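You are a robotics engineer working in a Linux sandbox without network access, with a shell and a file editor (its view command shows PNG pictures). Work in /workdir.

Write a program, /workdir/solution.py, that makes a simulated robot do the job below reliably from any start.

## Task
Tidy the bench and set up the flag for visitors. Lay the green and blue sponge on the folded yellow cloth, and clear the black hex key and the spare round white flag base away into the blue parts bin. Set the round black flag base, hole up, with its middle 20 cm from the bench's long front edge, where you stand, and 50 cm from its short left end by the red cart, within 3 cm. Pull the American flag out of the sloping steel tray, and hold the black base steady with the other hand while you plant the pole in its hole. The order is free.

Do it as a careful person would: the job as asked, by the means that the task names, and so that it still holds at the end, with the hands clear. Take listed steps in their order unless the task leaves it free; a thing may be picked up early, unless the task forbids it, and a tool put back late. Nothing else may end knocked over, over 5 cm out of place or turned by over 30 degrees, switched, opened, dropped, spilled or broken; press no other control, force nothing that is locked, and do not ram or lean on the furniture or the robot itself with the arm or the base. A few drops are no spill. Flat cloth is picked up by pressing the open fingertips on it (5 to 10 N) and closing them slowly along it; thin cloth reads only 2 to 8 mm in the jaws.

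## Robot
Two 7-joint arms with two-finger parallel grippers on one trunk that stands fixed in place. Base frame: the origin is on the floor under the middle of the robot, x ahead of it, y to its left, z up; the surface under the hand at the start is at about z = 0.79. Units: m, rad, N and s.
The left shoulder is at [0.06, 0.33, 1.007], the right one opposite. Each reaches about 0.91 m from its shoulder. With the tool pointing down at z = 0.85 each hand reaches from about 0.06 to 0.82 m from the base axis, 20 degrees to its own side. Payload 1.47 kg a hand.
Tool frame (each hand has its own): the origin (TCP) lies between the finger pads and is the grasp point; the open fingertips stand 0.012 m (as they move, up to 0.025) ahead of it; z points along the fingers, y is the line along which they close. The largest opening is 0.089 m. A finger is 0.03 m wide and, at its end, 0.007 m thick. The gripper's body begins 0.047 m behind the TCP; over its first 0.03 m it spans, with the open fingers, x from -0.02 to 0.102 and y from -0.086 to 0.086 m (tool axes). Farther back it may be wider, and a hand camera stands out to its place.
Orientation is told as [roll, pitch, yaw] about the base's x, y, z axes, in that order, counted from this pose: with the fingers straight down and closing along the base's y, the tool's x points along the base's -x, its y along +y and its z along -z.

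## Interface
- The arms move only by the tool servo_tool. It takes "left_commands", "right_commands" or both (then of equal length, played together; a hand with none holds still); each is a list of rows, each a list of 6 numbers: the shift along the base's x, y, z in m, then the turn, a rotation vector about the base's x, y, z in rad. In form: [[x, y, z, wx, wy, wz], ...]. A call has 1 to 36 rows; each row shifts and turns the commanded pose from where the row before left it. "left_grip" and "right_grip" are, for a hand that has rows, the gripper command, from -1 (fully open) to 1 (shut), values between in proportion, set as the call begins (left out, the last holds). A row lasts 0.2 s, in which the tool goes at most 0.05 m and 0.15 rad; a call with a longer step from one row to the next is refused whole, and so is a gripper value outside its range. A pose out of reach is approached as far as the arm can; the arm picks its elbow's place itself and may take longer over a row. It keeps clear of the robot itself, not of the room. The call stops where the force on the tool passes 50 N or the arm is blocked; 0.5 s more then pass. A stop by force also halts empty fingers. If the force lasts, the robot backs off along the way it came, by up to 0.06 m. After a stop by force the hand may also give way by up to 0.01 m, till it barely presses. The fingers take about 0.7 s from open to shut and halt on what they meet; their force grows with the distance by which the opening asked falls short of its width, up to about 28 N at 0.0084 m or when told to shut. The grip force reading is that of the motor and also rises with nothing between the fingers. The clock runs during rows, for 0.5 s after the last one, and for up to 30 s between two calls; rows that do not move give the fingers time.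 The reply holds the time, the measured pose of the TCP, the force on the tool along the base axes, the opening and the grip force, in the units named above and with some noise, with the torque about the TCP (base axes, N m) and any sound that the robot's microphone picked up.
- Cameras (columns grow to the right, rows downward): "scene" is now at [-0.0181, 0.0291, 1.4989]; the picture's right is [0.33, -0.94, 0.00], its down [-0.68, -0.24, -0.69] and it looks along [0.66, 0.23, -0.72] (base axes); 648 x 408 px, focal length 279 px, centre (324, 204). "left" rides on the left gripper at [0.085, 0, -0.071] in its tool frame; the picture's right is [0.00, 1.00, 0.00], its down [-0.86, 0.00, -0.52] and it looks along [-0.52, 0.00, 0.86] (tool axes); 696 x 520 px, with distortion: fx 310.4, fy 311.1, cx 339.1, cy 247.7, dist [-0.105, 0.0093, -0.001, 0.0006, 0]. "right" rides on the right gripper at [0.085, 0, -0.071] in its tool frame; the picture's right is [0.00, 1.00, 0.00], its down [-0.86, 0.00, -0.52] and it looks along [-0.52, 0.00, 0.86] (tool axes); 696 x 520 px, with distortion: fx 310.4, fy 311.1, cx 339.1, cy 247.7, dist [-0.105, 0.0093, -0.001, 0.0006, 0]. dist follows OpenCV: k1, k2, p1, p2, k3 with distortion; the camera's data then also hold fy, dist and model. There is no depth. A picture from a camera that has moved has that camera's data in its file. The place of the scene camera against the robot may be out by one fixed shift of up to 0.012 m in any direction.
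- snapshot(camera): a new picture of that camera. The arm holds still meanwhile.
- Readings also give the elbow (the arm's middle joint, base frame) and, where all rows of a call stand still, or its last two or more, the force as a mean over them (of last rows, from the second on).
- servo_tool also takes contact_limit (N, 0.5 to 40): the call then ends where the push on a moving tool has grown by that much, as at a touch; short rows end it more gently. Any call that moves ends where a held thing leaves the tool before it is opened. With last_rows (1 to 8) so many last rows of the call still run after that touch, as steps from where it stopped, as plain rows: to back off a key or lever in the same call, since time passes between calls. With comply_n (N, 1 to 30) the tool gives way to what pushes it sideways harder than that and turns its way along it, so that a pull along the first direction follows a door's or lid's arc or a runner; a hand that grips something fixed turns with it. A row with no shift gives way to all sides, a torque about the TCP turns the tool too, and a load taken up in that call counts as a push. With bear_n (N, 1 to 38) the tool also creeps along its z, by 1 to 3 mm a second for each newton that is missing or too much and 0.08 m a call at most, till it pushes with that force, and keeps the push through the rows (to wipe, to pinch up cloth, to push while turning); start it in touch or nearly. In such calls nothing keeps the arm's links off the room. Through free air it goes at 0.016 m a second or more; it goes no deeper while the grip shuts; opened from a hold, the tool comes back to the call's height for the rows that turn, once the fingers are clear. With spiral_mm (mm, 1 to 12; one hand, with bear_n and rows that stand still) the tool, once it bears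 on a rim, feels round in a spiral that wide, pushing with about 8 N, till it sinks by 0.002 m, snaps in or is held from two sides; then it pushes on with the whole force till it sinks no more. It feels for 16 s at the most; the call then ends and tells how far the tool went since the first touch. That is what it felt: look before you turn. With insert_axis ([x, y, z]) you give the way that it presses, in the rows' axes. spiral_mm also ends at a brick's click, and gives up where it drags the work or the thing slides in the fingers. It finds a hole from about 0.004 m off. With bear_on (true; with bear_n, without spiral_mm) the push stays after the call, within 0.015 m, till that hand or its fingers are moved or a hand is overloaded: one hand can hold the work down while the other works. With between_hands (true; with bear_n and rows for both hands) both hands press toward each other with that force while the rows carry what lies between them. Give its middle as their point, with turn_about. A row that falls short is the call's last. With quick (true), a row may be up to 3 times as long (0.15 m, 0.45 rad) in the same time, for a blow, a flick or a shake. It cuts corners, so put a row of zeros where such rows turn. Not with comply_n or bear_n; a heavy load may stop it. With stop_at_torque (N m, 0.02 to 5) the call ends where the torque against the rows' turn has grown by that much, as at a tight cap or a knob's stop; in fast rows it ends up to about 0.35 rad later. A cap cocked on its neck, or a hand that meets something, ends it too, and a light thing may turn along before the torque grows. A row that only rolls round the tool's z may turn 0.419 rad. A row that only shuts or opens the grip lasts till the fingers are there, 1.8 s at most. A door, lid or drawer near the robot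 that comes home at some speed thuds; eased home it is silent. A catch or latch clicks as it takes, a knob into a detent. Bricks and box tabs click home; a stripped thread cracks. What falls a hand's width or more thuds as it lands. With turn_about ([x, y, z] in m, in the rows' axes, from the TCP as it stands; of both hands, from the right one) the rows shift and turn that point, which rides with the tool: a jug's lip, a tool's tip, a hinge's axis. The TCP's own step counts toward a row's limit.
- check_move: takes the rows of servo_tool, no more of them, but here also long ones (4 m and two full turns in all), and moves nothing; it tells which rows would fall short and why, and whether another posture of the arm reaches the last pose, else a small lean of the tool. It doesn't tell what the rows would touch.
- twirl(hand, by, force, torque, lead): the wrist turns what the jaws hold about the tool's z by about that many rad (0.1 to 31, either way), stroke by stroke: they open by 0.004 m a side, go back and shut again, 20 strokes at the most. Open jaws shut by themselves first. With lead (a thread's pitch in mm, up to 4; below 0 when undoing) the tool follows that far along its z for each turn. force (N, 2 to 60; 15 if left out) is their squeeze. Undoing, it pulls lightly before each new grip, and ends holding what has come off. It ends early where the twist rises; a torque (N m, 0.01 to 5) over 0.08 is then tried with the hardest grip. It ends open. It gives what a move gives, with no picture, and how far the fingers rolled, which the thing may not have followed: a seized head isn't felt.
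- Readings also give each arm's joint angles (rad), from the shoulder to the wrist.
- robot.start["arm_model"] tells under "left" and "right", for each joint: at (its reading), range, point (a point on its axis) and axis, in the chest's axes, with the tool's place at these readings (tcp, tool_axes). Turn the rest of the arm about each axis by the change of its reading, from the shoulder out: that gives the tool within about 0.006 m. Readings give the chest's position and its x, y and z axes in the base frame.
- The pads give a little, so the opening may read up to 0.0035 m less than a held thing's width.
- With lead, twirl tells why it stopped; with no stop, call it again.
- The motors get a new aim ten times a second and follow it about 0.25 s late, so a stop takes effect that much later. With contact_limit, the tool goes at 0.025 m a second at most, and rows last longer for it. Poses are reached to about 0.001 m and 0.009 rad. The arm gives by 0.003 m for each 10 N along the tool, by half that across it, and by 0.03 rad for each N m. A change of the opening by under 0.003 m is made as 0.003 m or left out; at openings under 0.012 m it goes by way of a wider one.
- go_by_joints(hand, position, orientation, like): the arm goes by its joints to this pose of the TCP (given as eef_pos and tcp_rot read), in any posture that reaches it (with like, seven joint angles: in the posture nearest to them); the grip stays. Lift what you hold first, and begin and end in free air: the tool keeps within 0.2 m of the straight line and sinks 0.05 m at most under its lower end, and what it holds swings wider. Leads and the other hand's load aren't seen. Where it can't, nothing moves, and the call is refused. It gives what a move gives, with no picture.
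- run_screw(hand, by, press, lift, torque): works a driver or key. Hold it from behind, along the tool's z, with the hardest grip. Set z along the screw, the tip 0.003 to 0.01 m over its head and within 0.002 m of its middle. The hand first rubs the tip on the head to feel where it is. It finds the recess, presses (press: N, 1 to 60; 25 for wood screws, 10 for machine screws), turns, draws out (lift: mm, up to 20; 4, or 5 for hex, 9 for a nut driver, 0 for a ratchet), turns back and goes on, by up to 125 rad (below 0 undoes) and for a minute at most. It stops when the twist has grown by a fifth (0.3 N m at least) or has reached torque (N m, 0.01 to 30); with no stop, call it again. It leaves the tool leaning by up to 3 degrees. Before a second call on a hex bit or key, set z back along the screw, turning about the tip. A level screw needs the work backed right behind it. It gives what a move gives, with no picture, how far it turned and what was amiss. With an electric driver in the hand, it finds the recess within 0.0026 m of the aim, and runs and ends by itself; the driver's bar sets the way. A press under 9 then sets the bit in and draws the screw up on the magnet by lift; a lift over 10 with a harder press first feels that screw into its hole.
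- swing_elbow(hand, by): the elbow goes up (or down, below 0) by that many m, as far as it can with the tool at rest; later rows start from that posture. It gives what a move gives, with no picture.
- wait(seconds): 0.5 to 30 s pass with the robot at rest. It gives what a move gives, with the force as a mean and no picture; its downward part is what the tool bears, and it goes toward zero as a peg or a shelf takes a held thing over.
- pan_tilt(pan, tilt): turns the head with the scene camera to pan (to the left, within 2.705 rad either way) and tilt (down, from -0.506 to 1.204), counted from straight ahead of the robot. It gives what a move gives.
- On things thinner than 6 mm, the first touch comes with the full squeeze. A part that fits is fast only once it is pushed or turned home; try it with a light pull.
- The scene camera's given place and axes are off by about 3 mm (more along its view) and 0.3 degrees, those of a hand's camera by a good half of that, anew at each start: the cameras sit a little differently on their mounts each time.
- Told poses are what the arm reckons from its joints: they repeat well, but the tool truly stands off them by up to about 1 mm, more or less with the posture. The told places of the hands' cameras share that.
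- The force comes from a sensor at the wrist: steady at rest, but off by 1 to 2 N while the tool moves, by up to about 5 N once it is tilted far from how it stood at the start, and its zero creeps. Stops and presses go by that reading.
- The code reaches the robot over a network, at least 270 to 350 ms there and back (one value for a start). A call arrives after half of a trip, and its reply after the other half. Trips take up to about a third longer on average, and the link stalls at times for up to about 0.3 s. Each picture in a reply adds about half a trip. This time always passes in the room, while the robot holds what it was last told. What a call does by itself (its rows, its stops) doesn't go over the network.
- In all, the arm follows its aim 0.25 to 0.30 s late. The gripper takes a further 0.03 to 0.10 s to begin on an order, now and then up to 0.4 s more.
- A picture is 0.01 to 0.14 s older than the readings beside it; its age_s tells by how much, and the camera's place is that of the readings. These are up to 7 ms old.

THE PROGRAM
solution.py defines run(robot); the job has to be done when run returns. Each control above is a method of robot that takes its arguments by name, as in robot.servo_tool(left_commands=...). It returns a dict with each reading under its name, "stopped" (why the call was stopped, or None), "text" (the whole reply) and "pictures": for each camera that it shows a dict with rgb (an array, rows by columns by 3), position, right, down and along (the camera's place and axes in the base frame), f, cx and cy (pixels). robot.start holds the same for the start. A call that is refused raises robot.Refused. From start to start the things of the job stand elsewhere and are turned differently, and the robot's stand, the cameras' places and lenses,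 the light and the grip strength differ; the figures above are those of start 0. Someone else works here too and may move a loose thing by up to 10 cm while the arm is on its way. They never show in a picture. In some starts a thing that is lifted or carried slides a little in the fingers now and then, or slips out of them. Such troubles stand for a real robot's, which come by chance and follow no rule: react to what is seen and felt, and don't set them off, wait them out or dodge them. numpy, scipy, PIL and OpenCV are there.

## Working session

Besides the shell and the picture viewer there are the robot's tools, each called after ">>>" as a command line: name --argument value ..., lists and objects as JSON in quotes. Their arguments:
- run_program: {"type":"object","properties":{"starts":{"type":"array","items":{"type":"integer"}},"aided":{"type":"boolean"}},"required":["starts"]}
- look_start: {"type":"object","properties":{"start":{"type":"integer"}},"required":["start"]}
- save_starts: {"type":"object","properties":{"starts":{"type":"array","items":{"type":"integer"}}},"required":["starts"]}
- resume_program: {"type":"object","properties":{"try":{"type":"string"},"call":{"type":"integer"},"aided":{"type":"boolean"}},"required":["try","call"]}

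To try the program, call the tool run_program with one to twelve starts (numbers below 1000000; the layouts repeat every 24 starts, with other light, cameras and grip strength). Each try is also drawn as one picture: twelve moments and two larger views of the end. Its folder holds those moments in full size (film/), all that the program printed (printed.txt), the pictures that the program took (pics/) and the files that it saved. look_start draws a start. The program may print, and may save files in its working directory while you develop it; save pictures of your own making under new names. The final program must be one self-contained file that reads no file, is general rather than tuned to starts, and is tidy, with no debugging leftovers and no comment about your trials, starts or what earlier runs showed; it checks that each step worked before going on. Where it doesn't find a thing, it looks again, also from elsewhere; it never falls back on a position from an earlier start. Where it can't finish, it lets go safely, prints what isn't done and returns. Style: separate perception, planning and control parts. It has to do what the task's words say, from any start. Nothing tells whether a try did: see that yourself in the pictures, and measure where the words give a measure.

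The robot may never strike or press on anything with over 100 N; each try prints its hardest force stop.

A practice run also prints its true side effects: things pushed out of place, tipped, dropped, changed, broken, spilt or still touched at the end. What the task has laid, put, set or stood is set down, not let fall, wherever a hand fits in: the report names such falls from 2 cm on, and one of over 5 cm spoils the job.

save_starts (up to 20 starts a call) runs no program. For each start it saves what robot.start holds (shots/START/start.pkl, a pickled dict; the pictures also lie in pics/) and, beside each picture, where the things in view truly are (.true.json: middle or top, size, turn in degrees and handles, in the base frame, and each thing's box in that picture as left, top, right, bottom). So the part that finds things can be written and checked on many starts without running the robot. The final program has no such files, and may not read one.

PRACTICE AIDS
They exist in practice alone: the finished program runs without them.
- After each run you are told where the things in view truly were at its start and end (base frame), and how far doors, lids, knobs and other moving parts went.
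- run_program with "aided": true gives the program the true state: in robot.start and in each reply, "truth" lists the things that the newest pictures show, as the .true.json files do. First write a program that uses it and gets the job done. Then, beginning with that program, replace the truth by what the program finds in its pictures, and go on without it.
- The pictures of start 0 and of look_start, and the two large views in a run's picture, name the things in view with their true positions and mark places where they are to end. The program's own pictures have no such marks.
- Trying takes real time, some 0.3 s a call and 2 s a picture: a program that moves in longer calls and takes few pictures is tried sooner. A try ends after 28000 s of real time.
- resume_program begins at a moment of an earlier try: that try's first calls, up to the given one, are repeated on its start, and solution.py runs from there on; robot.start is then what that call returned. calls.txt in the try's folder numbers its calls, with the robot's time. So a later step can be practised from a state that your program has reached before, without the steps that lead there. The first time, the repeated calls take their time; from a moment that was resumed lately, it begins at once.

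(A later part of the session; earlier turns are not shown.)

```bash
cd /workdir; cat src/p1_shapes.py
```

```text
"""Tidy the bench and plant the flag with a two-armed robot.

The parts, in order: shapes (sizes of the things, the furniture and the hands), perception
(pictures to places), planning (places to arm postures and paths), control (guarded moves)
and the job itself. Lengths are in m, angles in rad, forces in N, all in the base frame.
"""
import copy
import heapq
import itertools
from contextlib import suppress
from dataclasses import dataclass, field, replace

import cv2
import numpy as np
from numpy.lib.stride_tricks import sliding_window_view
from scipy.spatial import ConvexHull
from scipy.spatial.transform import Rotation

# ======================================================================================
# Shapes
# ======================================================================================

BENCH_Z = 0.79
BENCH_DEPTH, BENCH_LENGTH = 0.76, 1.38
EDGE_TRIM = 0.004
GOAL_ON_BENCH = (0.20 + EDGE_TRIM, -0.50 - EDGE_TRIM)

SPONGE = (0.089, 0.060, 0.032)
CLOTH = (0.123, 0.123, 0.018)
BIN = (0.150, 0.100, 0.065)
BLOCK = (0.055, 0.075, 0.027)
SCALE = (0.215, 0.165, 0.022)
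PIN_HEIGHT = 0.105
KEY_LONG, KEY_SHORT, KEY_THICK = 0.0925, 0.0335, 0.005
DISC_RADIUS, DISC_THICK = 0.036, 0.005
BOSS_RADIUS, BOSS_HEIGHT, BOSS_TAPER = 0.009, 0.032, 0.3
HOLE_DEPTH = 0.025
POLE_LENGTH, POLE_BARE, POLE_RADIUS = 0.278, 0.151, 0.0025
POLE_GRIP = 0.10
FULL_OPENING = 0.089
CAMERA_AT = np.array([0.085, 0.0, -0.071])

UP = np.array([0.0, 0.0, 1.0])
TOOL_DOWN = np.diag([-1.0, 1.0, -1.0])
SIDES = ("left", "right")
HOMES = {"sponge": "cloth", "key": "bin", "white": "bin", "black": None}
THIN = ("key", "flag")
SUPPORTS = {"cloth": (CLOTH[2],), "bin": (0.004, 0.014, 0.024)}


def unit(v):
    v = np.asarray(v, float)
    return v / np.linalg.norm(v, axis=-1, keepdims=True)


def turn(vector):
    return Rotation.from_rotvec(vector).as_matrix()


def turn_between(start, end):
    """Rotation vector that takes the axes `start` to the axes `end`."""
    return Rotation.from_matrix(end @ np.swapaxes(start, -1, -2)).as_rotvec()


def align(a, b):
    """Shortest rotation that takes the direction a to the direction b."""
    axis = np.cross(a, b)
    size = np.linalg.norm(axis)
    return turn(axis / size * np.arctan2(size, a @ b)) if size > 1e-9 else np.eye(3)


def heading(angle):
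    return np.array([np.cos(angle), np.sin(angle), 0.0])


def wrap(angle, period=2 * np.pi):
    return (angle + period / 2) % period - period / 2


def tool_axes(yaw, pitch=0.0, roll=0.0):
    """Fingers down, the camera behind them along the heading yaw; pitch swings them ahead."""
    return turn(UP * yaw) @ turn([0, -pitch, 0]) @ turn([roll, 0, 0]) @ TOOL_DOWN


def box(xs, ys, zs):
    return np.array(list(itertools.product(xs, ys, zs)), float)


def block(size):
    return box((-size[0] / 2, size[0] / 2), (-size[1] / 2, size[1] / 2), (0, size[2]))


def ring(radius, z, count=12):
    a = np.arange(count) * 2 * np.pi / count
    return np.c_[radius * np.cos(a), radius * np.sin(a), np.full(count, z)]


def half_spaces(points):
    return np.unique(ConvexHull(points).equations.round(5), axis=0)


@dataclass
class Place:
    """Where a thing lies: the point under its middle, its turn, and how well it was seen."""
    point: np.ndarray
    yaw: float = 0.0
    quality: float = 1.0
    form: object = None

    def to_base(self, local):
        return np.asarray(local, float) @ turn(UP * self.yaw).T + self.point

    def to_local(self, points):
        return (np.asarray(points, float) - self.point) @ turn(UP * self.yaw)

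    def distance(self, other):
        return float(np.linalg.norm((self.point - other.point)[:2]))


@dataclass
class Pole:
    """The flag's pole: its bare end, the direction from there to the flag, and the side to which that flies."""
    tip: np.ndarray
    axis: np.ndarray
    fly: np.ndarray

    @classmethod
    def lying(cls, place):
        """The pole level, with the spot at which it is gripped over a place."""
        return cls(place.to_base((-POLE_GRIP, 0, POLE_RADIUS)), heading(place.yaw), heading(place.yaw + np.pi / 2))

    def at(self, distance):
        return self.tip + np.multiply.outer(distance, self.axis)

    def out_of(self, point, axes):
        """The pole, given in a tool's frame, in the base frame."""
        return Pole(axes @ self.tip + point, axes @ self.axis, axes @ self.fly)

    def into(self, point, axes):
        return Pole((self.tip - point) @ axes, self.axis @ axes, self.fly @ axes)

    def spheres(self):
        along = np.linspace(0.004, POLE_LENGTH, 24)
        return np.c_[self.at(along), np.where(along > POLE_BARE, 0.012, 0.004)]

    def parts(self):
        """The convex parts of the pole and of the room that its cloth may take."""
        hem = [self.at(height) + 0.12 * turn(self.axis * a) @ self.fly
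               for height in (0.09, 0.2) for a in (-0.65, 0, 0.65)]
        cores = self.at(np.array([0, POLE_LENGTH])), np.vstack([self.at(np.array([POLE_BARE, POLE_LENGTH])), hem])
        return [(core[:, None] + box(*[(-0.004, 0.004)] * 3)).reshape(-1, 3) for core in cores]


# Convex parts in each thing's own frame. The bin's low front wall is at its +x end.
BIN_WALLS = [box((-0.075, 0.075), (0.045, 0.050), (0, BIN[2])),
             box((-0.075, 0.075), (-0.050, -0.045), (0, BIN[2])),
             box((-0.075, -0.061), (-0.050, 0.050), (0, BIN[2])),
             box((0.069, 0.075), (-0.050, 0.050), (0, 0.035))]
BASE_PARTS = [np.vstack([ring(DISC_RADIUS, 0), ring(DISC_RADIUS, DISC_THICK + 0.002)]),
              np.vstack([ring(0.013, DISC_THICK, 8), ring(BOSS_RADIUS, BOSS_HEIGHT, 8)])]
PARTS = {"sponge": [block(SPONGE)], "cloth": [block(CLOTH)], "bin": BIN_WALLS,
         "white": BASE_PARTS, "black": BASE_PARTS, "scale": [block(SCALE)],
         "block": [block(BLOCK), box((0.006, 0.028), (-0.036, 0.036), (0, PIN_HEIGHT))]}

# Fixed furniture in the bench's frame: the origin is its front left corner, x runs from
# the front edge to the back and y to the left, so the top lies at negative y.
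TRAY = [np.vstack([box((0.440, 0.78), (-0.285,), (0, 0.205)),
                   box((0.440, 0.78), (0.135,), (0, 0.095))]),
        np.array([(x, y, z + dz) for dz in (0, 0.038) for x, y, z in (
            (0.441, -0.27, 0.143), (0.443, -0.317, 0.156), (0.487, -0.375, 0.171),
            (0.71, -0.44, 0.190), (0.78, -0.39, 0.176), (0.78, -0.27, 0.143))])]
SURROUNDS = [box((0.50, 0.78), (-0.2, 0.135), (0, 0.25)),
             box((0.35, 0.85), (0.0, 0.45), (0, 0.06)),
             box((0.35, 0.78), (-1.20, -0.88), (0, 0.13)),
             box((0.22, 0.78), (-1.45, -1.17), (0, 0.33))]
OVER_TRAY = box((0.43, 0.58), (-0.33, -0.08), (0.14, 0.46))
LOW_OVER_BENCH = box((0.0, 0.6), (-0.9, 0.0), (0.0, 0.21))
TRAY_TOP_CORNER, TRAY_NORMAL, TRAY_FLY = (0.48, -0.275, 0.155), (0.0, 0.259, 0.966), (0.8, 0.6, 0.0)

# The robot's own stand and head, in the base frame.
TRUNK = [box((-0.15, 0.17), (-0.45, 0.45), (0.0, 0.76)), box((-0.10, 0.06), (-0.07, 0.11), (0.7, 1.58)),
         box((-0.01, 0.13), (0.26, 0.40), (0.7, 0.88)), box((-0.01, 0.13), (-0.40, -0.26), (0.7, 0.88))]


def parts_of(name, place, margin=0.0):
    """The convex parts of a thing where it lies, each widened by the margin."""
    if name == "sponge":
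        parts = [block(place.form)]
    elif name == "key":
        half, thick = KEY_LONG / 2, KEY_THICK / 2
        parts = [box((-half, half), (-thick, thick), (0, KEY_THICK)),
                 box((half - thick, half + thick), (0, place.form * KEY_SHORT), (0, KEY_THICK))]
    else:
        parts = PARTS[name]
    if margin:
        parts = [(part[:, None] + ring(margin, 0, 4)).reshape(-1, 3) for part in parts]
    return [place.to_base(part) for part in parts]


def fingertip(opening):
    """How far the fingertips stand ahead of the TCP."""
    return float(np.interp(opening, (0, 0.022, 0.044, 0.067, 0.089),
                           (0.0245, 0.0252, 0.0235, 0.0194, 0.0123)))


def finger_spheres(opening):
    tip, half = fingertip(opening), opening / 2
    spheres = []
    for s in (-1, 1):
        spheres += [(x, s * (half + 0.003), tip - 0.004, 0.004) for x in (-0.011, 0, 0.011)]
        spheres += [(x, s * (half + 0.006), tip - back, 0.007)
                    for x in (-0.008, 0.008) for back in (0.015, 0.030)]
    return np.array(spheres)


def palm_spheres(opening):
    """Links, body, camera and flange of a hand, as rows of x, y, z and radius."""
    tip = fingertip(opening)
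    joint = np.array([opening / 2 + 0.009, tip - 0.044])
    knuckle = np.array([np.interp(opening, (0, 0.044, 0.089), (0.045, 0.064, 0.078)),
                        tip - np.interp(opening, (0, 0.044, 0.089), (0.064, 0.071, 0.077))])
    links = [joint + t * (knuckle - joint) for t in (0, 0.33, 0.67, 1)]
    spheres = [(0, s * y, z, 0.009) for s in (-1, 1) for y, z in links]
    spheres += [(x, y, -0.058, 0.012) for x in (-0.009, 0.019) for y in np.linspace(-0.04, 0.04, 5)]
    spheres += [(0.004, y, -0.078, 0.029) for y in (-0.026, 0, 0.026)]
    spheres += [(0.001, y, z, r) for y in (-0.014, 0.014) for z, r in ((-0.105, 0.035), (-0.135, 0.038))]
    spheres += [(0, 0, -0.175, 0.044), (0, 0.046, -0.162, 0.013), (0, -0.046, -0.162, 0.013),
                (-0.042, 0, -0.091, 0.018), (-0.042, 0, -0.108, 0.018),
                (0.055, 0, -0.107, 0.009), (0.091, 0, -0.080, 0.019)]
    return np.array(spheres)


def carry(spheres, point, axes):
    """Spheres given in a tool's frame, in the base frame."""
    return np.c_[spheres[:, :3] @ axes.T + point, spheres[:, 3]]
```

```bash
cd /workdir; sed -n 1,380p src/p2_perception.py
```

```text
# ======================================================================================
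# Perception
# ======================================================================================

class View:
    """One picture with its camera, and which of its pixels nothing is known to hide."""
    COARSE = 4

    def __init__(self, picture, spheres=(), solids=()):
        self.rgb = np.asarray(picture["rgb"], np.float32)
        self.position = np.asarray(picture["position"], float)
        u, _, vt = np.linalg.svd(np.array([picture[k] for k in ("right", "down", "along")], float))
        self.axes = u @ vt
        self.focal = np.array([picture["f"], picture.get("fy", picture["f"])], float)
        self.centre = np.array([picture["cx"], picture["cy"]], float) - 0.5
        self.dist = np.array(picture.get("dist", np.zeros(5)), float)
        rows, cols = (np.arange(n // self.COARSE) * self.COARSE + 1.5 for n in self.rgb.shape[:2])
        self.coarse_rays = self.rays(np.stack(np.meshgrid(cols, rows), -1))
        self.clear = np.ones(self.coarse_rays.shape[:2], bool)
        self.hide(spheres, solids)
        self.tone, self.glare = None, None

    def distort(self, xy):
        k1, k2, p1, p2, k3 = self.dist
        x, y = xy[..., 0], xy[..., 1]
        r2 = x * x + y * y
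        gain = 1 + r2 * (k1 + r2 * (k2 + r2 * k3))
        return np.stack([x * gain + 2 * p1 * x * y + p2 * (r2 + 2 * x * x),
                         y * gain + p1 * (r2 + 2 * y * y) + 2 * p2 * x * y], -1)

    def rays(self, pixels):
        seen = (np.asarray(pixels, float) - self.centre) / self.focal
        xy = seen.copy()
        for _ in range(15):
            xy += seen - self.distort(xy)
        return unit(np.concatenate([xy, np.ones_like(xy[..., :1])], -1) @ self.axes)

    def project(self, points):
        local = (np.asarray(points, float) - self.position) @ self.axes.T
        xy = np.clip(local[..., :2] / np.maximum(local[..., 2:], 1e-3), -3, 3)
        pixels = self.distort(xy) * self.focal + self.centre
        return np.where(local[..., 2:] > 1e-3, pixels, -1e3)

    def cast(self, points, z):
        """Where the lines of sight through these points meet the level z."""
        sight = np.asarray(points, float) - self.position
        return self.position + sight * (z - self.position[2]) / np.minimum(sight[..., 2:], -1e-4)

    def hide(self, spheres=(), solids=()):
        for sphere in spheres:
            to = sphere[:3] - self.position
            if to @ to > sphere[3] ** 2:
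                self.clear &= self.coarse_rays @ to < np.sqrt(to @ to - sphere[3] ** 2)
        for planes in solids:
            rate = self.coarse_rays @ planes[:, :3].T + 1e-9
            hit = -(planes[:, :3] @ self.position + planes[:, 3]) / rate
            enter = np.where(rate < 0, hit, 0).max(-1)
            self.clear &= enter > np.where(rate > 0, hit, np.inf).min(-1)

    def behind(self, solids):
        """A copy in which these solids, too, hide what lies behind them."""
        other = copy.copy(self)
        other.clear = self.clear.copy()
        other.hide(solids=solids)
        return other

    def balance(self, on_bench):
        """Sets tone: log brightness, redness and blueness of each pixel against the bench;
        and glare: the brightness from which on a pixel is washed out."""
        tone = np.log(self.rgb + 8)
        tone = np.stack([tone.mean(-1), tone[..., 0] - tone[..., 1], tone[..., 2] - tone[..., 1]], -1)
        small = cv2.resize(tone, self.clear.shape[::-1], interpolation=cv2.INTER_AREA)
        grey = (self.clear & (np.abs(small[..., 1] - 0.02) < 0.16) & (np.abs(small[..., 2] + 0.08) < 0.2)
                & (small[..., 0] < np.log(185)))
        top = grey & on_bench(self.cast(self.position + self.coarse_rays, BENCH_Z))
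        chosen = top if top.sum() > 150 else grey
        neutral = np.median(small[chosen], axis=0) if chosen.any() else np.float32((4.6, 0, -0.08))
        self.tone, self.glare = tone - neutral, np.log(230) - neutral[0]
        return self

    def sample(self, points):
        """Tone at a sheet (rows, columns, 3) of points, and which of them are in sight."""
        pixels = self.project(points).astype(np.float32)
        tone = cv2.remap(self.tone, pixels, None, cv2.INTER_LINEAR, borderMode=cv2.BORDER_REPLICATE)
        clear = cv2.remap(self.clear.astype(np.uint8), (pixels - 1.5) / self.COARSE, None, cv2.INTER_NEAREST)
        return tone, clear > 0

    def sees(self, points):
        return float(self.sample(np.reshape(points, (1, -1, 3)))[1].mean())


class Sheet:
    """A picture laid onto a plane, whose two axes run along the rows and the columns."""

    def __init__(self, view, corner, axes, size, step):
        self.view, self.corner, self.axes, self.step = view, corner, np.array(axes, float), step
        rows, cols = (np.arange(0, length, step) for length in size)
        self.points = corner + rows[:, None, None] * self.axes[0] + cols[None, :, None] * self.axes[1]
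        tone, self.clear = view.sample(self.points)
        self.light, self.red, self.blue = (np.ascontiguousarray(tone[..., i]) for i in range(3))
        self.tint = cv2.blur(self.blue - self.red, (3, 3))

    @classmethod
    def level(cls, view, area, z, step):
        """The level z over an area, without the parts that are seen too flatly."""
        sheet = cls(view, np.r_[area[0][:2], z], np.eye(3)[:2], area[1][:2] - area[0][:2], step)
        sheet.clear &= unit(view.position - sheet.points)[..., 2] > 0.3
        return sheet

    @classmethod
    def facing(cls, view, middle, along, size, step):
        """A plane through a point that holds the direction `along` and faces the camera."""
        axes = np.array([unit(along), unit(np.cross(along, middle - view.position))])
        return cls(view, middle - np.array(size) / 2 @ axes, axes, size, step)

    def cells(self, points):
        """Row and column in which points appear."""
        normal = np.cross(*self.axes)
        depth = (self.corner - self.view.position) @ normal
        sight = np.asarray(points, float) - self.view.position
        hits = self.view.position + sight / np.maximum(sight @ normal / depth, 0.05)[..., None]
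        return (hits - self.corner) @ self.axes.T / self.step

    def read(self, layer, points):
        """Interpolated values of a layer of a level sheet, at any array of x and y."""
        cells = ((points - self.corner[:2]) / self.step).astype(np.float32)
        flat = cells.reshape(-1, 2)[:, ::-1]
        padded = np.pad(flat, ((0, -len(flat) % 1024), (0, 0))).reshape(-1, 1024, 2)
        values = cv2.remap(layer.astype(np.float32), padded, None, cv2.INTER_LINEAR, borderValue=np.nan)
        return values.ravel()[:len(flat)].reshape(cells.shape[:-1])

    def outline(self, parts):
        """Mask of what the convex parts cover."""
        mask = np.zeros(self.clear.shape, np.uint8)
        for part in parts:
            cells = np.clip(self.cells(part)[:, ::-1], -3000, 3000)
            cv2.fillConvexPoly(mask, cv2.convexHull(np.round(cells * 16).astype(np.int32)), 1, shift=4)
        return mask > 0

    def blobs(self, mask, least_area):
        """Middles of the patches of a mask, the largest first."""
        mask = cv2.morphologyEx(mask.astype(np.uint8), cv2.MORPH_OPEN, square(3))
        _, _, stats, middles = cv2.connectedComponentsWithStats(mask)
        order = 1 + np.argsort(-stats[1:, cv2.CC_STAT_AREA])
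        return [self.corner + middles[i][::-1] * self.step @ self.axes for i in order
                if stats[i, cv2.CC_STAT_AREA] * self.step ** 2 >= least_area]

    def over(self, bench, margin=0.0):
        """Which cells have the bench's top behind them."""
        return on_top(bench, self.view.cast(self.points, BENCH_Z), margin)


def around(point, reach):
    return np.asarray(point[:2]) - reach, np.asarray(point[:2]) + reach


def widen(area, by):
    return area[0] - by, area[1] + by


def within(area, points):
    return np.all((points[..., :2] >= area[0]) & (points[..., :2] <= area[1]), -1)


def ramp(values, low, high):
    return np.clip((values - low) / (high - low), 0, 1)


def square(side):
    return np.ones((side, side), np.uint8)


def narrow_peaks(layer, width):
    """How far a layer rises over its surroundings, in features of less than this many cells across."""
    return cv2.morphologyEx(layer, cv2.MORPH_TOPHAT, cv2.getStructuringElement(cv2.MORPH_ELLIPSE, (width, width)))


def mean_seen(values, least):
    """Mean along the last axis of the values that aren't nan, filled up with zeros to the least count."""
    return np.nansum(values, -1) / np.maximum(np.isfinite(values).sum(-1), least)


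def climb(score, start, steps, halvings, moves=25):
    """Pattern search for the highest score."""
    best, steps = np.array(start, float), np.array(steps, float)
    top = score(best)
    for _ in range(halvings + 1):
        for _ in range(moves):
            tries = best + np.vstack([np.diag(steps), -np.diag(steps)])
            scores = [score(t) for t in tries]
            if max(scores) <= top:
                break
            best, top = tries[int(np.argmax(scores))], max(scores)
        steps /= 2
    return best, top


def on_top(bench, points, margin=0.0):
    local = bench.to_local(points)
    return ((local[..., 0] > margin) & (local[..., 0] < BENCH_DEPTH - margin)
            & (local[..., 1] < -margin) & (local[..., 1] > margin - BENCH_LENGTH))


def work_area(bench):
    corners = bench.to_base(box((-0.07, 0.74), (0.07, -1.0), (0,)))
    return corners.min(0)[:2], corners.max(0)[:2]


def find_bench(views):
    """The bench's front left corner and its turn, from where its grey top gives way to floor."""
    sheets = [Sheet.level(view, np.array([(0.0, -0.7), (1.0, 1.15)]), BENCH_Z, 0.002) for view in views]
    rims = []
    for sheet in sheets:
        red, blue = (cv2.blur(layer, (3, 3)) for layer in (sheet.red, sheet.blue))
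        top = (np.abs(red) < 0.09) & (np.abs(blue) < 0.12) & (np.abs(sheet.light) < 0.6) & sheet.clear
        rims.append((sheet, top, ((blue > 0.2) | (red > 0.3)) & sheet.clear))

    def edge_points(outward):
        shift = tuple(int(n) for n in -np.array(outward))
        found = []
        for sheet, top, beyond in rims:
            inside = np.all([np.roll(top, [-k * n for n in shift], (0, 1)) for k in (4, 8, 14, 22)], 0)
            outside = np.all([np.roll(beyond, [k * n for n in shift], (0, 1)) for k in (1, 3, 5)], 0)
            found.append(sheet.points[inside & outside & ~beyond][:, :2])
        return np.vstack(found)

    def strongest_line(points, angles):
        bins = np.arange(-1.5, 1.5, 0.002)
        votes = [np.convolve(np.histogram(points @ heading(a)[:2], bins)[0], np.ones(5), "same") for a in angles]
        i, j = np.unravel_index(np.argmax(votes), np.shape(votes))
        offsets = points @ heading(angles[i])[:2]
        near = np.abs(offsets - bins[j]) < 0.008
        return angles[i], offsets[near]

    yaw, front = strongest_line(edge_points((-1, 0)), np.radians(np.arange(-20, 20.1, 0.25)))
    _, left = strongest_line(edge_points((0, 1)), [yaw + np.pi / 2])
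    if len(front) < 100 or len(left) < 50:
        return None
    corner = (np.median(front) + 0.002) * heading(yaw) + (np.median(left) - 0.002) * heading(yaw + np.pi / 2)
    return Place(corner + UP * BENCH_Z, yaw)


def is_yellow(sheet):
    washed_out = (sheet.blue < -0.08) & (sheet.light > sheet.view.glare - 0.2)
    strong = (sheet.blue < -0.6) | (sheet.blue < -0.2) & (sheet.light > 0.15)
    return (strong | washed_out) & (sheet.red < -0.25 * sheet.blue - 0.03) & (sheet.red > -0.3)


def is_wood(sheet):
    return (sheet.blue < -0.14) & (sheet.red > -0.1 * sheet.blue) & (sheet.red < 0.55) & (sheet.light > -0.35)


def is_slate(sheet):
    return (cv2.blur(sheet.blue - 0.3 * sheet.light, (3, 3)) > 0.1) & (sheet.blue < 0.3) & (sheet.red > -0.15)


def is_red(sheet):
    return (sheet.red > 0.45) & (sheet.blue > -0.3)


def is_green(sheet):
    return (sheet.red < -0.17) & (sheet.blue < 0.08)


def is_blue(sheet):
    return (sheet.blue > 0.25) & (sheet.red < -0.12)


def is_sponge(sheet):
    return is_green(sheet) | (sheet.red < -0.2)


def plain_votes(colour):
    return lambda sheet, bench: colour(sheet) * 2.0 - 1


def cloth_votes(sheet, bench):
    return np.where(is_yellow(sheet), 1.0, is_sponge(sheet) * sheet.over(bench) - 1.0)


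def bin_votes(sheet, bench):
    carpet = ~sheet.over(bench, 0.004) & is_blue(sheet) & (sheet.blue < 0.56)
    return np.where(carpet | (sheet.light > 0.55), 0.0, is_blue(sheet) * 2.0 - 1)


def sponge_votes(sheet, bench):
    carpet = ~sheet.over(bench, 0.004) & is_blue(sheet)
    return np.where(carpet, 0.0, is_sponge(sheet) * 2.0 - 1)


@dataclass
class ColouredFinder:
    """Finds a thing by laying its outline on votes: 1 for it, -1 against it, 0 unknown."""
    colour: object
    votes: object
    shapes: dict
    least_area: float
    yaws: object
    least_quality: float
    least_rating: float = 0.6

    def fit(self, view, bench, start, yaws, step):
        """The best place near `start`; its quality is the agreement, given with the share in sight."""
        parts = self.shapes[start.form]
        corners = np.vstack(parts)
        middle = start.point + UP * corners[:, 2].max() / 2
        size = 2 * np.linalg.norm(corners, axis=1).max() + 0.1
        sheet = Sheet.facing(view, middle, np.cross(middle - view.position, view.axes[0]), (size, size), 0.0015)
        votes = self.votes(sheet, bench) * sheet.clear

        def place_at(state):
            return replace(start, point=np.r_[state[:2], start.point[2]], yaw=state[2])

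        def mask(state):
            return sheet.outline([place_at(state).to_base(part) for part in parts])

        def score(state):
            return float(votes[mask(state)].sum())

        states = sorted(((*start.point[:2], yaw) for yaw in yaws), key=score, reverse=True)
        fits = [climb(score, state, (step, step, 12 * step), 3, 25 if len(yaws) > 1 else 1) for state in states[:4]]
        state = max(fits, key=lambda fit: fit[1])[0]
        inside = mask(state)
        rim = (cv2.dilate(inside.astype(np.uint8), square(13)) > 0) & ~inside
        agree, against = (votes[inside] > 0).sum(), (votes[inside] < 0).sum() + (votes[rim] > 0).sum()
        in_sight = (votes[inside] != 0).mean() if inside.any() else 0.0
        return replace(place_at(state), quality=agree / max(agree + against, 1)), in_sight

    def find(self, view, bench, area, z):
        height = np.vstack(next(iter(self.shapes.values())))[:, 2].max()
        sheet = Sheet.level(view, area, z + height / 2, 0.003)
        best = None
        for seed in sheet.blobs(self.colour(sheet) & sheet.clear & sheet.over(bench), self.least_area)[:3]:
            for rank, form in enumerate(self.shapes):
                place, in_sight = self.fit(view, bench, Place(np.r_[seed[:2], z], form=form),
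                                           bench.yaw + np.array(self.yaws), 0.008)
                place.quality *= min(1.0, 1.3 * in_sight) - 0.05 * bool(rank)
                if best is None or place.quality > best.quality:
                    best = place
                if place.quality > 0.85:
                    break
        return best

    def rate(self, view, bench, place):
        fitted, in_sight = self.fit(view, bench, place, [place.yaw], 0.003)
        return fitted.quality if in_sight > 0.15 else None


@dataclass
class DiscFinder:
    """Finds a flag base as a circle along which `strength` is greater inside than outside."""
    strength: object
    contrast: float
    least_quality: float
    least_rating: float = 0.33

    def rings(self, sheet, layer, centres, offsets):
        """The layer, in units of the least contrast, along circles that lie so far outside the rim."""
        circle = ring(1, 0, 32)[:, :2]
        return [sheet.read(layer, centres[..., None, :] + (DISC_RADIUS + r) * circle) / self.contrast for r in offsets]

    def search(self, view, bench, area, z, least_seen):
        step = 0.001 if np.ptp(area, axis=0).max() < 0.4 else 0.0015
        sheet = Sheet.level(view, widen(area, 0.05), z + DISC_THICK / 2, step)
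        layer = np.where(sheet.clear, cv2.blur(self.strength(sheet), (3, 3)), np.nan)

        def score(centres):
            *inside, near, far = self.rings(sheet, layer, centres, (-0.0035, -0.0015, 0.0005, 0.005, 0.011))
            shading = 1.3 * np.fmax(near - far, 0)
            return mean_seen(np.clip(np.max(inside, 0) - near - shading, -1, 1), least_seen)

        def sharpness(centre):
            inside, outside = self.rings(sheet, layer, centre, (-0.0018, 0.0018))
            return np.nansum(np.clip(inside - outside, -1, 2))

        filled = cv2.blur(np.nan_to_num(np.minimum(layer, 2 * self.contrast)), (int(0.05 / step),) * 2)
        likely = (filled > 0.2 * self.contrast) & within(area, sheet.points) & on_top(bench, sheet.points)
        centres = sheet.points[::2, ::2][likely[::2, ::2]][:, :2]
        if not len(centres):
            return None
```

```bash
cd /workdir; sed -n 380,730p src/p2_perception.py
```

```text
            return None
        centre, _ = climb(sharpness, centres[np.argmax(score(centres))], (0.002, 0.002), 3, 4)
        return Place(np.r_[centre, z], 0.0, float(score(centre)))

    def find(self, view, bench, area, z):
        return self.search(view, bench, area, z, 24)

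    def rate(self, view, bench, place):
        if view.sees(place.to_base(ring(DISC_RADIUS, DISC_THICK))) < 0.3:
            return None
        found = self.search(view, bench, around(place.point, 0.007), place.point[2], 8)
        return found.quality if found else 0.0


def darkness(sheet):
    colourful = (np.abs(sheet.red) > 0.2) | (np.abs(sheet.blue - 0.05) > 0.27)
    return np.where(colourful, -0.1, 2.5 * sheet.blue - sheet.light)


def whiteness(sheet):
    return sheet.light - 1.5 * (np.abs(sheet.blue - 0.07) + np.abs(sheet.red))


class KeyFinder:
    """Finds the hex key as a dark L, by stations that stand out from both their sides: ten on the long arm
    and three on the short one; four more, beyond its ends, must not. Its place is the middle of the long arm,
    with yaw toward the bend; its form is 1, or -1 if it lies mirrored."""
    least_quality, least_rating = 0.8, 0.5

    def __init__(self):
        half = KEY_LONG / 2
        stations = np.array([(a, 0) for a in np.linspace(0.004 - half, half - 0.012, 10)]
                            + [(half, b) for b in (0.012, 0.020, KEY_SHORT - 0.005)]
                            + [(-half - 0.01, 0), (half + 0.012, 0), (half, KEY_SHORT + 0.01), (half, -0.011)])
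        across = 0.007 * np.array([(0, 1)] * 10 + [(1, 0)] * 3 + [(0, 1)] * 2 + [(1, 0)] * 2)
        self.probes = np.stack([stations, stations + across, stations - across])

    def layer(self, view, area, z):
        """A sheet, and a layer of it in which the key is a ridge."""
        sheet = Sheet.level(view, widen(area, 0.07), z + KEY_THICK / 2, 0.001)
        colour = np.maximum(np.abs(sheet.red) - 0.15, 0) + np.maximum(-sheet.blue - 0.12, 0)
        return sheet, cv2.blur(1.5 * np.clip(sheet.blue, -0.15, 0.15) - sheet.light - 2 * colour, (3, 3))

    def ridges(self, sheet, layer, centres, yaw, form):
        """How far each station stands out from both its sides; nan where it is hidden."""
        points = centres[..., None, None, :] + (self.probes * (1, form)) @ turn(UP * yaw)[:2, :2].T
        middle, left, right = np.moveaxis(sheet.read(layer, points), -2, 0)
        tints = sheet.read(sheet.tint, points[..., 1:, :, :])
        unlike = 0.5 * np.abs(left - right) + np.maximum(np.ptp(tints, axis=-2) - 0.08, 0)
        return middle - np.maximum(left, right) - unlike

    def score(self, sheet, layer, centres, yaw, form, full=0.15):
        r = np.clip(self.ridges(sheet, layer, centres, yaw, form) / full, -0.5, 1)
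        return (0.6 * mean_seen(r[..., :10], 7) + 0.4 * mean_seen(r[..., 10:13], 2.5)
                - 0.4 * mean_seen(np.maximum(r[..., 13:], 0), 4))

    def find(self, view, bench, area, z):
        sheet, layer = self.layer(view, area, z)
        thin = narrow_peaks(layer, 13)
        crest = (thin > 0.12) & (thin >= cv2.dilate(thin, square(3)) * 0.97)
        layer = np.where(sheet.clear, layer, np.nan)
        centres = sheet.points[crest & sheet.clear & within(area, sheet.points) & on_top(bench, sheet.points, 0.005)]
        if not len(centres):
            return None
        centres = centres[np.unique(np.round(centres / 0.002), axis=0, return_index=True)[1], :2]
        centres = centres[np.argsort(-sheet.read(thin, centres))[:2500]]
        leads = []
        for yaw, form in itertools.product(np.radians(np.arange(0, 360, 4)), (1, -1)):
            scores = self.score(sheet, layer, centres, yaw, form)
            leads.append((scores.max(), *centres[np.argmax(scores)], yaw, form))
        found = []
        for _, x, y, yaw, form in sorted(leads, reverse=True)[:5]:
            state, _ = climb(lambda s, f=form: self.score(sheet, layer, s[:2], s[2], f, 0.6),
                             (x, y, yaw), (0.002, 0.002, 0.03), 2)
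            quality = float(self.score(sheet, layer, state[:2], state[2], form))
            found.append(Place(np.r_[state[:2], z], state[2], quality, form))
        return max(found, key=lambda place: place.quality)

    def rate(self, view, bench, place):
        sheet, layer = self.layer(view, around(place.point, 0.0), place.point[2])
        centres = place.to_base(box((0,), np.linspace(-0.006, 0.006, 13), (0,)))[:, :2]
        ridges = np.vstack([self.ridges(sheet, np.where(sheet.clear, layer, np.nan), centres, place.yaw + slant,
                                        place.form)[:, :10] for slant in (-0.05, 0, 0.05)])
        if np.isfinite(ridges).sum(1).max() < 3:
            return None
        return float(mean_seen(np.clip(ridges / 0.1, -0.5, 1), 3).max())


def plane_through(a, b, c):
    normal = unit(np.cross(b - a, c - a))
    return np.r_[normal, -normal @ a]


def nearest_in(planes, point):
    """The point nearest to the given one that lies in all these planes."""
    planes = np.array(planes)
    return point - np.linalg.pinv(planes[:, :3], 0.05) @ (planes[:, :3] @ point + planes[:, 3])


def pole_in(planes, guess):
    """The pole nearest to the guess that lies in all these planes."""
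    tip, upper = (nearest_in(planes, guess.at(distance)) for distance in (0.0, POLE_GRIP))
    return replace(guess, tip=tip, axis=unit(upper - tip))


def sideways_slope(layer):
    return cv2.Sobel(cv2.GaussianBlur(layer, (0, 0), 0.8, sigmaY=1.5), cv2.CV_32F, 1, 0) / 8


def rod_strength(sheet):
    """How much each cell looks like the middle of a beige rod that runs down the sheet."""
    edges = np.hypot(sideways_slope(sheet.light), 2 * sideways_slope(sheet.blue))
    half = int(round(POLE_RADIUS / sheet.step))
    light, red, blue = (cv2.blur(layer, (half + 2, 7)) for layer in (sheet.light, sheet.red, sheet.blue))
    beige = np.maximum(ramp(-blue, -0.05, 0.12), 0.7 * ramp(light - sheet.view.glare, -0.08, 0.02))
    beige *= ramp(0.25 - np.abs(red - 0.06), 0, 0.1) * ramp(blue, -0.7, -0.5)
    both = np.sqrt(np.roll(edges, half, 1) * np.roll(edges, -half, 1))
    return (beige * both / (both + 0.04)).astype(np.float32)


def sight_pole(view, guess, span, reach, lean):
    """The plane in which a camera sees the bare pole, or None. It is sought over a span of its
    length, within a reach to each side of the guess and within a lean against it."""
    sheet = Sheet.facing(view, guess.at(np.mean(span)), guess.axis, (span[1] - span[0], 2 * reach), 0.0005)
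    strength = np.where(sheet.clear, rod_strength(sheet) - 0.15, 0).astype(np.float32)
    rows = np.arange(len(strength), dtype=np.float32)[:, None]
    from_middle = rows - rows.mean()

    def along(layer, columns, slope):
        cells = np.broadcast_arrays(np.float32(columns + slope * from_middle), rows)
        return cv2.remap(layer, np.dstack(cells), None, cv2.INTER_CUBIC)

    slopes = np.arange(-lean, lean, 2 / len(rows))
    sums = np.array([along(strength, np.arange(strength.shape[1]), slope).sum(0) for slope in slopes])
    best, column = np.unravel_index(np.argmax(sums), sums.shape)
    (column, slope), total = climb(lambda line: along(strength, *line).sum(), (column, slopes[best]),
                                   (0.5, 1 / len(rows)), 3)
    seen = along(sheet.clear.astype(np.float32), column, slope).sum()
    dev_log("pole line", "rival", round(float(np.delete(sums, np.arange(max(int(column) - 16, 0), min(int(column) + 16, sums.shape[1])), 1).max(initial=0)) * sheet.step, 4), round(total * sheet.step, 4), round(total / max(seen, 1), 2), "seen", round(seen * sheet.step, 3), "off", round(column * sheet.step - reach, 4), "slope", round(slope, 3))  #DEV
    if total * sheet.step < 0.008 or total < 0.2 * seen:
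        return None
    ends = [sheet.corner + np.array([rows.mean() + s, column + slope * s]) * sheet.step @ sheet.axes for s in (-50, 50)]
    return plane_through(view.position, *ends)


def with_tip(view, pole):
    """The pole with its end where the camera sees it end, or None if that isn't in sight."""
    sheet = Sheet.facing(view, pole.tip, pole.axis, (0.11, 0.02), 0.0005)
    strength = rod_strength(sheet)[:, 18:23].max(1)
    full = np.percentile(strength, 80)
    row = np.argmin(np.cumsum((strength - 0.55 * full) * sheet.clear[:, 20]))
    dev_log("tip", round(float(full), 2), round((row + 1) * sheet.step - 0.055, 4), "".join(str(int(min(s, 0.99) * 10)) if c else "." for s, c in zip(strength[::3], sheet.clear[::3, 20])))  #DEV
    if full < 0.2 or not 6 < row < len(strength) - 20 or not sheet.clear[row - 6:row + 12, 20].all():
        return None
    sight = abs(unit(view.position - pole.tip) @ pole.axis)
    near_rim = POLE_RADIUS * sight / np.sqrt(1 - sight ** 2)
    return replace(pole, tip=pole.at((row + 1) * sheet.step - 0.055 + near_rim))


def find_swung_pole(view, before, point, axes):
    """The pole in a hand at this pose, however it has swung and slid between the pads; None if it isn't seen."""
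    pads, pinched = np.r_[axes[:, 1], -axes[:, 1] @ point], point + 0.011 * axes[:, 2]
    for angle in sorted(np.arange(-2, 9) * 0.3, key=abs):
        guess = replace(before, tip=before.tip - pinched).out_of(pinched, turn(axes[:, 1] * angle))
        plane = sight_pole(view, guess, (0.0, 0.07), 0.025, 0.2)
        if plane is not None and abs(plane[:3] @ pinched + plane[3]) < 0.03:
            pole = with_tip(view, pole_in([pads, plane], guess))
            if pole:
                return pole
    return None


def sight_base(view, place, reach):
    """The upright plane through the camera, within a reach of the place, that mirrors a flag base's edges best."""
    sheet = Sheet.facing(view, place.point + UP * 0.015, UP, (0.17, 0.13), 0.0004)
    near = sheet.outline(parts_of("black", place, 0.003 + reach)[:1]) & sheet.clear
    smooth = cv2.GaussianBlur(sheet.light, (0, 0), 0.8, sigmaY=1.5)
    edges = (cv2.Sobel(smooth, cv2.CV_32F, 1, 0) + 1j * cv2.Sobel(smooth, cv2.CV_32F, 0, 1)) * near
    rows, columns = np.nonzero(near)
    weights = np.abs(np.cos(np.angle(edges[rows, columns])))

    def likeness(span):
        pairs = -edges[rows, columns] * edges[rows, (span - columns) % near.shape[1]]
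        return np.sum(weights * np.sqrt(np.abs(pairs)) * np.maximum(np.cos(np.angle(pairs)), 0) ** 4)

    spans = near.shape[1] - 1 + np.arange(-int(2 * reach / sheet.step), int(2 * reach / sheet.step) + 1)
    scores = np.array([likeness(span) for span in spans])
    best = 1 + np.argmax(scores[1:-1])
    before, peak, after = scores[best - 1:best + 2]
    span = spans[best] + np.clip(0.5 * (after - before) / (2 * peak - before - after + 1e-9), -1, 1)
    middle = sheet.corner + span / 2 * sheet.step * sheet.axes[1]
    dev_log("base line", round(span / 2 * sheet.step - 0.065, 4), "peak", round(peak / (np.median(scores) + 1e-9), 2))  #DEV
    return plane_through(view.position, middle, middle + UP)


class FlagSight:
    """What a view shows of the fallen flag: its stripes, its gold top, and thin pale lines near them."""

    def __init__(self, view, bench):
        sheet = self.sheet = Sheet.level(view, widen(work_area(bench), 0.15), BENCH_Z + 0.03, 0.0015)
        changes = cv2.morphologyEx((is_red(sheet) & sheet.clear).astype(np.uint8), cv2.MORPH_GRADIENT, square(3))
        striped = cv2.blur((changes & (sheet.light > 0)).astype(np.float32), (21, 21))
        self.stripes = next(iter(sheet.blobs((striped > 0.2) & sheet.over(bench, -0.15), 0.0006)), None)
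        weakest_colour = sheet.light - (sheet.red + sheet.blue) / 3 + np.minimum(np.minimum(sheet.red, sheet.blue), 0)
        bench_edge = sheet.over(bench, -0.008) & ~sheet.over(bench, 0.008)
        pale = narrow_peaks(weakest_colour, 11) * ((striped < 0.12) & (np.abs(sheet.red) < 0.25) & ~bench_edge)
        gold = narrow_peaks(ramp(-sheet.blue, 0.4, 0.7) * (np.abs(sheet.red - 0.31) < 0.28), 17)
        self.marks = [np.where(sheet.clear, mark, np.nan) for mark in (
            ramp(pale, 0.1, 0.35), cv2.dilate(gold, square(4)), cv2.dilate(ramp(striped, 0.15, 0.25), square(31)))]
        crests = (pale > 0.2) & (pale > 0.8 * cv2.dilate(pale, square(3))) & sheet.clear
        self.lines = [] if self.stripes is None else self.planes_along(
            crests & within(around(self.stripes, 0.3), sheet.points))

    def planes_along(self, crests):
        """The planes through the camera that hold the longest straight runs of these cells."""
        sheet, planes = self.sheet, []
        runs = cv2.HoughLinesP(crests.astype(np.uint8), 1, np.pi / 360, 20, minLineLength=25, maxLineGap=12)
        ends = [] if runs is None else sheet.corner + runs.reshape(-1, 2, 2)[..., ::-1] * sheet.step @ sheet.axes
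        cells = sheet.points[crests]
        for a, b in sorted(ends, key=lambda pair: -np.linalg.norm(pair[0] - pair[1])):
            if all(np.abs(np.array([a, b]) @ plane[:3] + plane[3]).max() > 0.004 for plane in planes):
                offsets, along = cells - (a + b) / 2, unit(b - a)
                near = cells[(np.abs(offsets @ np.cross(UP, along)) < 0.004)
                             & (np.abs(offsets @ along) < np.linalg.norm(b - a) / 2 + 0.01)]
                middle = near.mean(0)
                along = np.linalg.svd(near - middle, full_matrices=False)[2][0]
                planes.append(plane_through(sheet.view.position, middle, middle + along))
        return planes[:20]

    def rate(self, line, stations):
        """How well the flag fits, with its stations begun at each point of a line that is spaced like them."""
        spots = self.sheet.view.cast(line, self.sheet.corner[2])[:, :2]
        pale, gold, striped = (sliding_window_view(self.sheet.read(mark, spots), len(stations)) for mark in self.marks)
        bare = mean_seen(pale[:, (stations > 0) & (stations < POLE_BARE)], 30)
        beyond = mean_seen(pale[:, stations < -0.003], 4)
        top = mean_seen(gold[:, stations > POLE_LENGTH - 0.021], 4)
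        cloth = mean_seen(striped[:, (stations > POLE_BARE) & (stations < POLE_BARE + 0.05)], 8)
        return (bare + 0.5 * top - 0.4 * beyond) * (0.4 + 0.6 * cloth)


def find_stripes(sights):
    """Where the lines of sight to the stripes meet."""
    return nearest_in([plane_through(sight.sheet.view.position, sight.stripes, sight.stripes + aside)
                       for sight in sights for aside in np.eye(3)[:2]], sights[0].stripes)


def find_fallen_flag(sights):
    """The pole, at any slope, that fits two or more sights best; None unless it fits them well."""
    stripes, stations = find_stripes(sights), np.arange(-0.021, POLE_LENGTH, 0.003)
    best, pole = 0.0, None
    for one, two in itertools.combinations(sights, 2):
        for a, b, sign in itertools.product(one.lines, two.lines, (1, -1)):
            middle, axis = nearest_in([a, b], stripes), sign * unit(np.cross(a[:3], b[:3]) + 1e-9)
            if abs(a[:3] @ b[:3]) > 0.95 or np.linalg.norm(middle - stripes) > 0.14 or axis[2] < -0.45:
                continue
            line = middle + np.arange(-0.36, 0.22, 0.003)[:, None] * axis
            scores = sum(sight.rate(line, stations) for sight in sights)
            tips = line[:len(scores)] - stations[0] * axis
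            lowest = tips[:, 2] + min(axis[2] * POLE_LENGTH, 0) - BENCH_Z
            scores *= (lowest > -0.012) & (lowest < 0.06)
            if scores.max() > best:
                aside = unit(np.cross(UP, axis))
                best, pole = scores.max(), Pole(tips[np.argmax(scores)], axis,
                                                aside if aside @ (stripes - middle) > 0 else -aside)
    dev_log("fallen fit", len(sights), round(float(best), 2), [len(s.lines) for s in sights]); pole and dev_pole("fallen", pole)  #DEV
    return pole if best > 1.9 + 0.2 * len(sights) else None


SPONGE_FORMS = (SPONGE, (SPONGE[0], SPONGE[2], SPONGE[1]), (SPONGE[1], SPONGE[2], SPONGE[0]))
FINDERS = {
    "bin": ColouredFinder(is_blue, bin_votes, {None: BIN_WALLS + [block((0.14, 0.09, 0.005))]},
                          0.004, np.arange(24) * np.pi / 12, 0.72),
    "cloth": ColouredFinder(is_yellow, cloth_votes, {None: PARTS["cloth"]}, 0.003, np.arange(6) * np.pi / 12, 0.65),
    "block": ColouredFinder(is_wood, plain_votes(is_wood), {None: PARTS["block"][:1]}, 0.002, (-0.2, 0, 0.2), 0.45),
    "scale": ColouredFinder(is_slate, plain_votes(is_slate), {None: PARTS["scale"]}, 0.012, (-0.15, 0, 0.15), 0.68),
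    "sponge": ColouredFinder(is_sponge, sponge_votes, {form: [block(form)] for form in SPONGE_FORMS},
                             0.0012, np.arange(12) * np.pi / 12, 0.8),
    "white": DiscFinder(whiteness, 0.4, 0.7),
    "black": DiscFinder(darkness, 0.14, 0.6),
    "key": KeyFinder()}


def best_of(places):
    return max(filter(None, places), key=lambda place: place.quality, default=None)


class Scene:
    """What is known of the bench and of the things on it."""

    def __init__(self, bench):
        self.bench = bench
        self.places = {}
        self.flag_solids = [bench.to_base(OVER_TRAY)]
        self.tray = [half_spaces(bench.to_base(part)) for part in TRAY]
        self.surrounds = [half_spaces(bench.to_base(part)) for part in SURROUNDS]
        self.trunk = [half_spaces(part) for part in TRUNK]

    def goal(self):
        return self.bench.to_base((*GOAL_ON_BENCH, 0))

    def upright_in_tray(self):
        """A pole that stands square on the tray's upper end: where to begin looking for the flag."""
        return Pole(np.array(TRAY_TOP_CORNER), unit(TRAY_NORMAL), np.array(TRAY_FLY)).out_of(
            self.bench.point, turn(UP * self.bench.yaw))

    def lies_on(self, support, point, margin=0.0):
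        if support not in self.places:
            return False
        size = {"cloth": CLOTH, "bin": BIN}[support]
        return bool(np.all(np.abs(self.places[support].to_local(point)[:2]) < np.array(size[:2]) / 2 - margin))

    def is_home(self, name, neatly=False):
        """Whether a thing lies where the job wants it."""
        point = self.places[name].point
        if HOMES[name] is None:
            return np.linalg.norm((point - self.goal())[:2]) < 0.018
        return self.lies_on(HOMES[name], point, 0.03 + 0.012 * neatly if name == "sponge" else 0.005)

    def things(self, without=(), margin=0.0):
        return [half_spaces(part) for name, place in self.places.items() if name not in without
                for part in parts_of(name, place, margin)]

    def solids(self, without=()):
        flag = [] if "flag" in without else [half_spaces(part) for part in self.flag_solids]
        return self.tray + self.surrounds + self.trunk * ("trunk" not in without) + self.things(without) + flag

    def masked(self, name, view):
        """The view without the other things, which could hide this one or be taken for it."""
        harmless = (name, "cloth", "key") + ("bin",) * (name == "white")
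        return view.behind(self.surrounds + self.things(harmless, 0.005))

    def find_in(self, name, view, area):
        """A sighting in one view; where that falls on the cloth or the bin, one at that height."""
        finder, view = FINDERS[name], self.masked(name, view)
        place = finder.find(view, self.bench, area, BENCH_Z)
        for support, heights in SUPPORTS.items() if place and name in HOMES else ():
            points = [view.cast(place.point, BENCH_Z + height) for height in heights]
            if self.lies_on(support, points[0]):
                return best_of(finder.find(view, self.bench, around(point, 0.05), point[2]) for point in points)
        return place

    def find(self, name, views, area=None):
        """The best sighting of a thing in these views, or None."""
        place = best_of(self.find_in(name, view, work_area(self.bench) if area is None else area) for view in views)
        return place if place and place.quality >= FINDERS[name].least_quality else None

    def is_gone(self, name, view):
        """Whether the view shows that a thing is no longer where it was."""
        rating = FINDERS[name].rate(self.masked(name, view), self.bench, self.places[name])
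        dev_log("rate", name, rating)  #DEV
        return rating is not None and rating < FINDERS[name].least_rating
```

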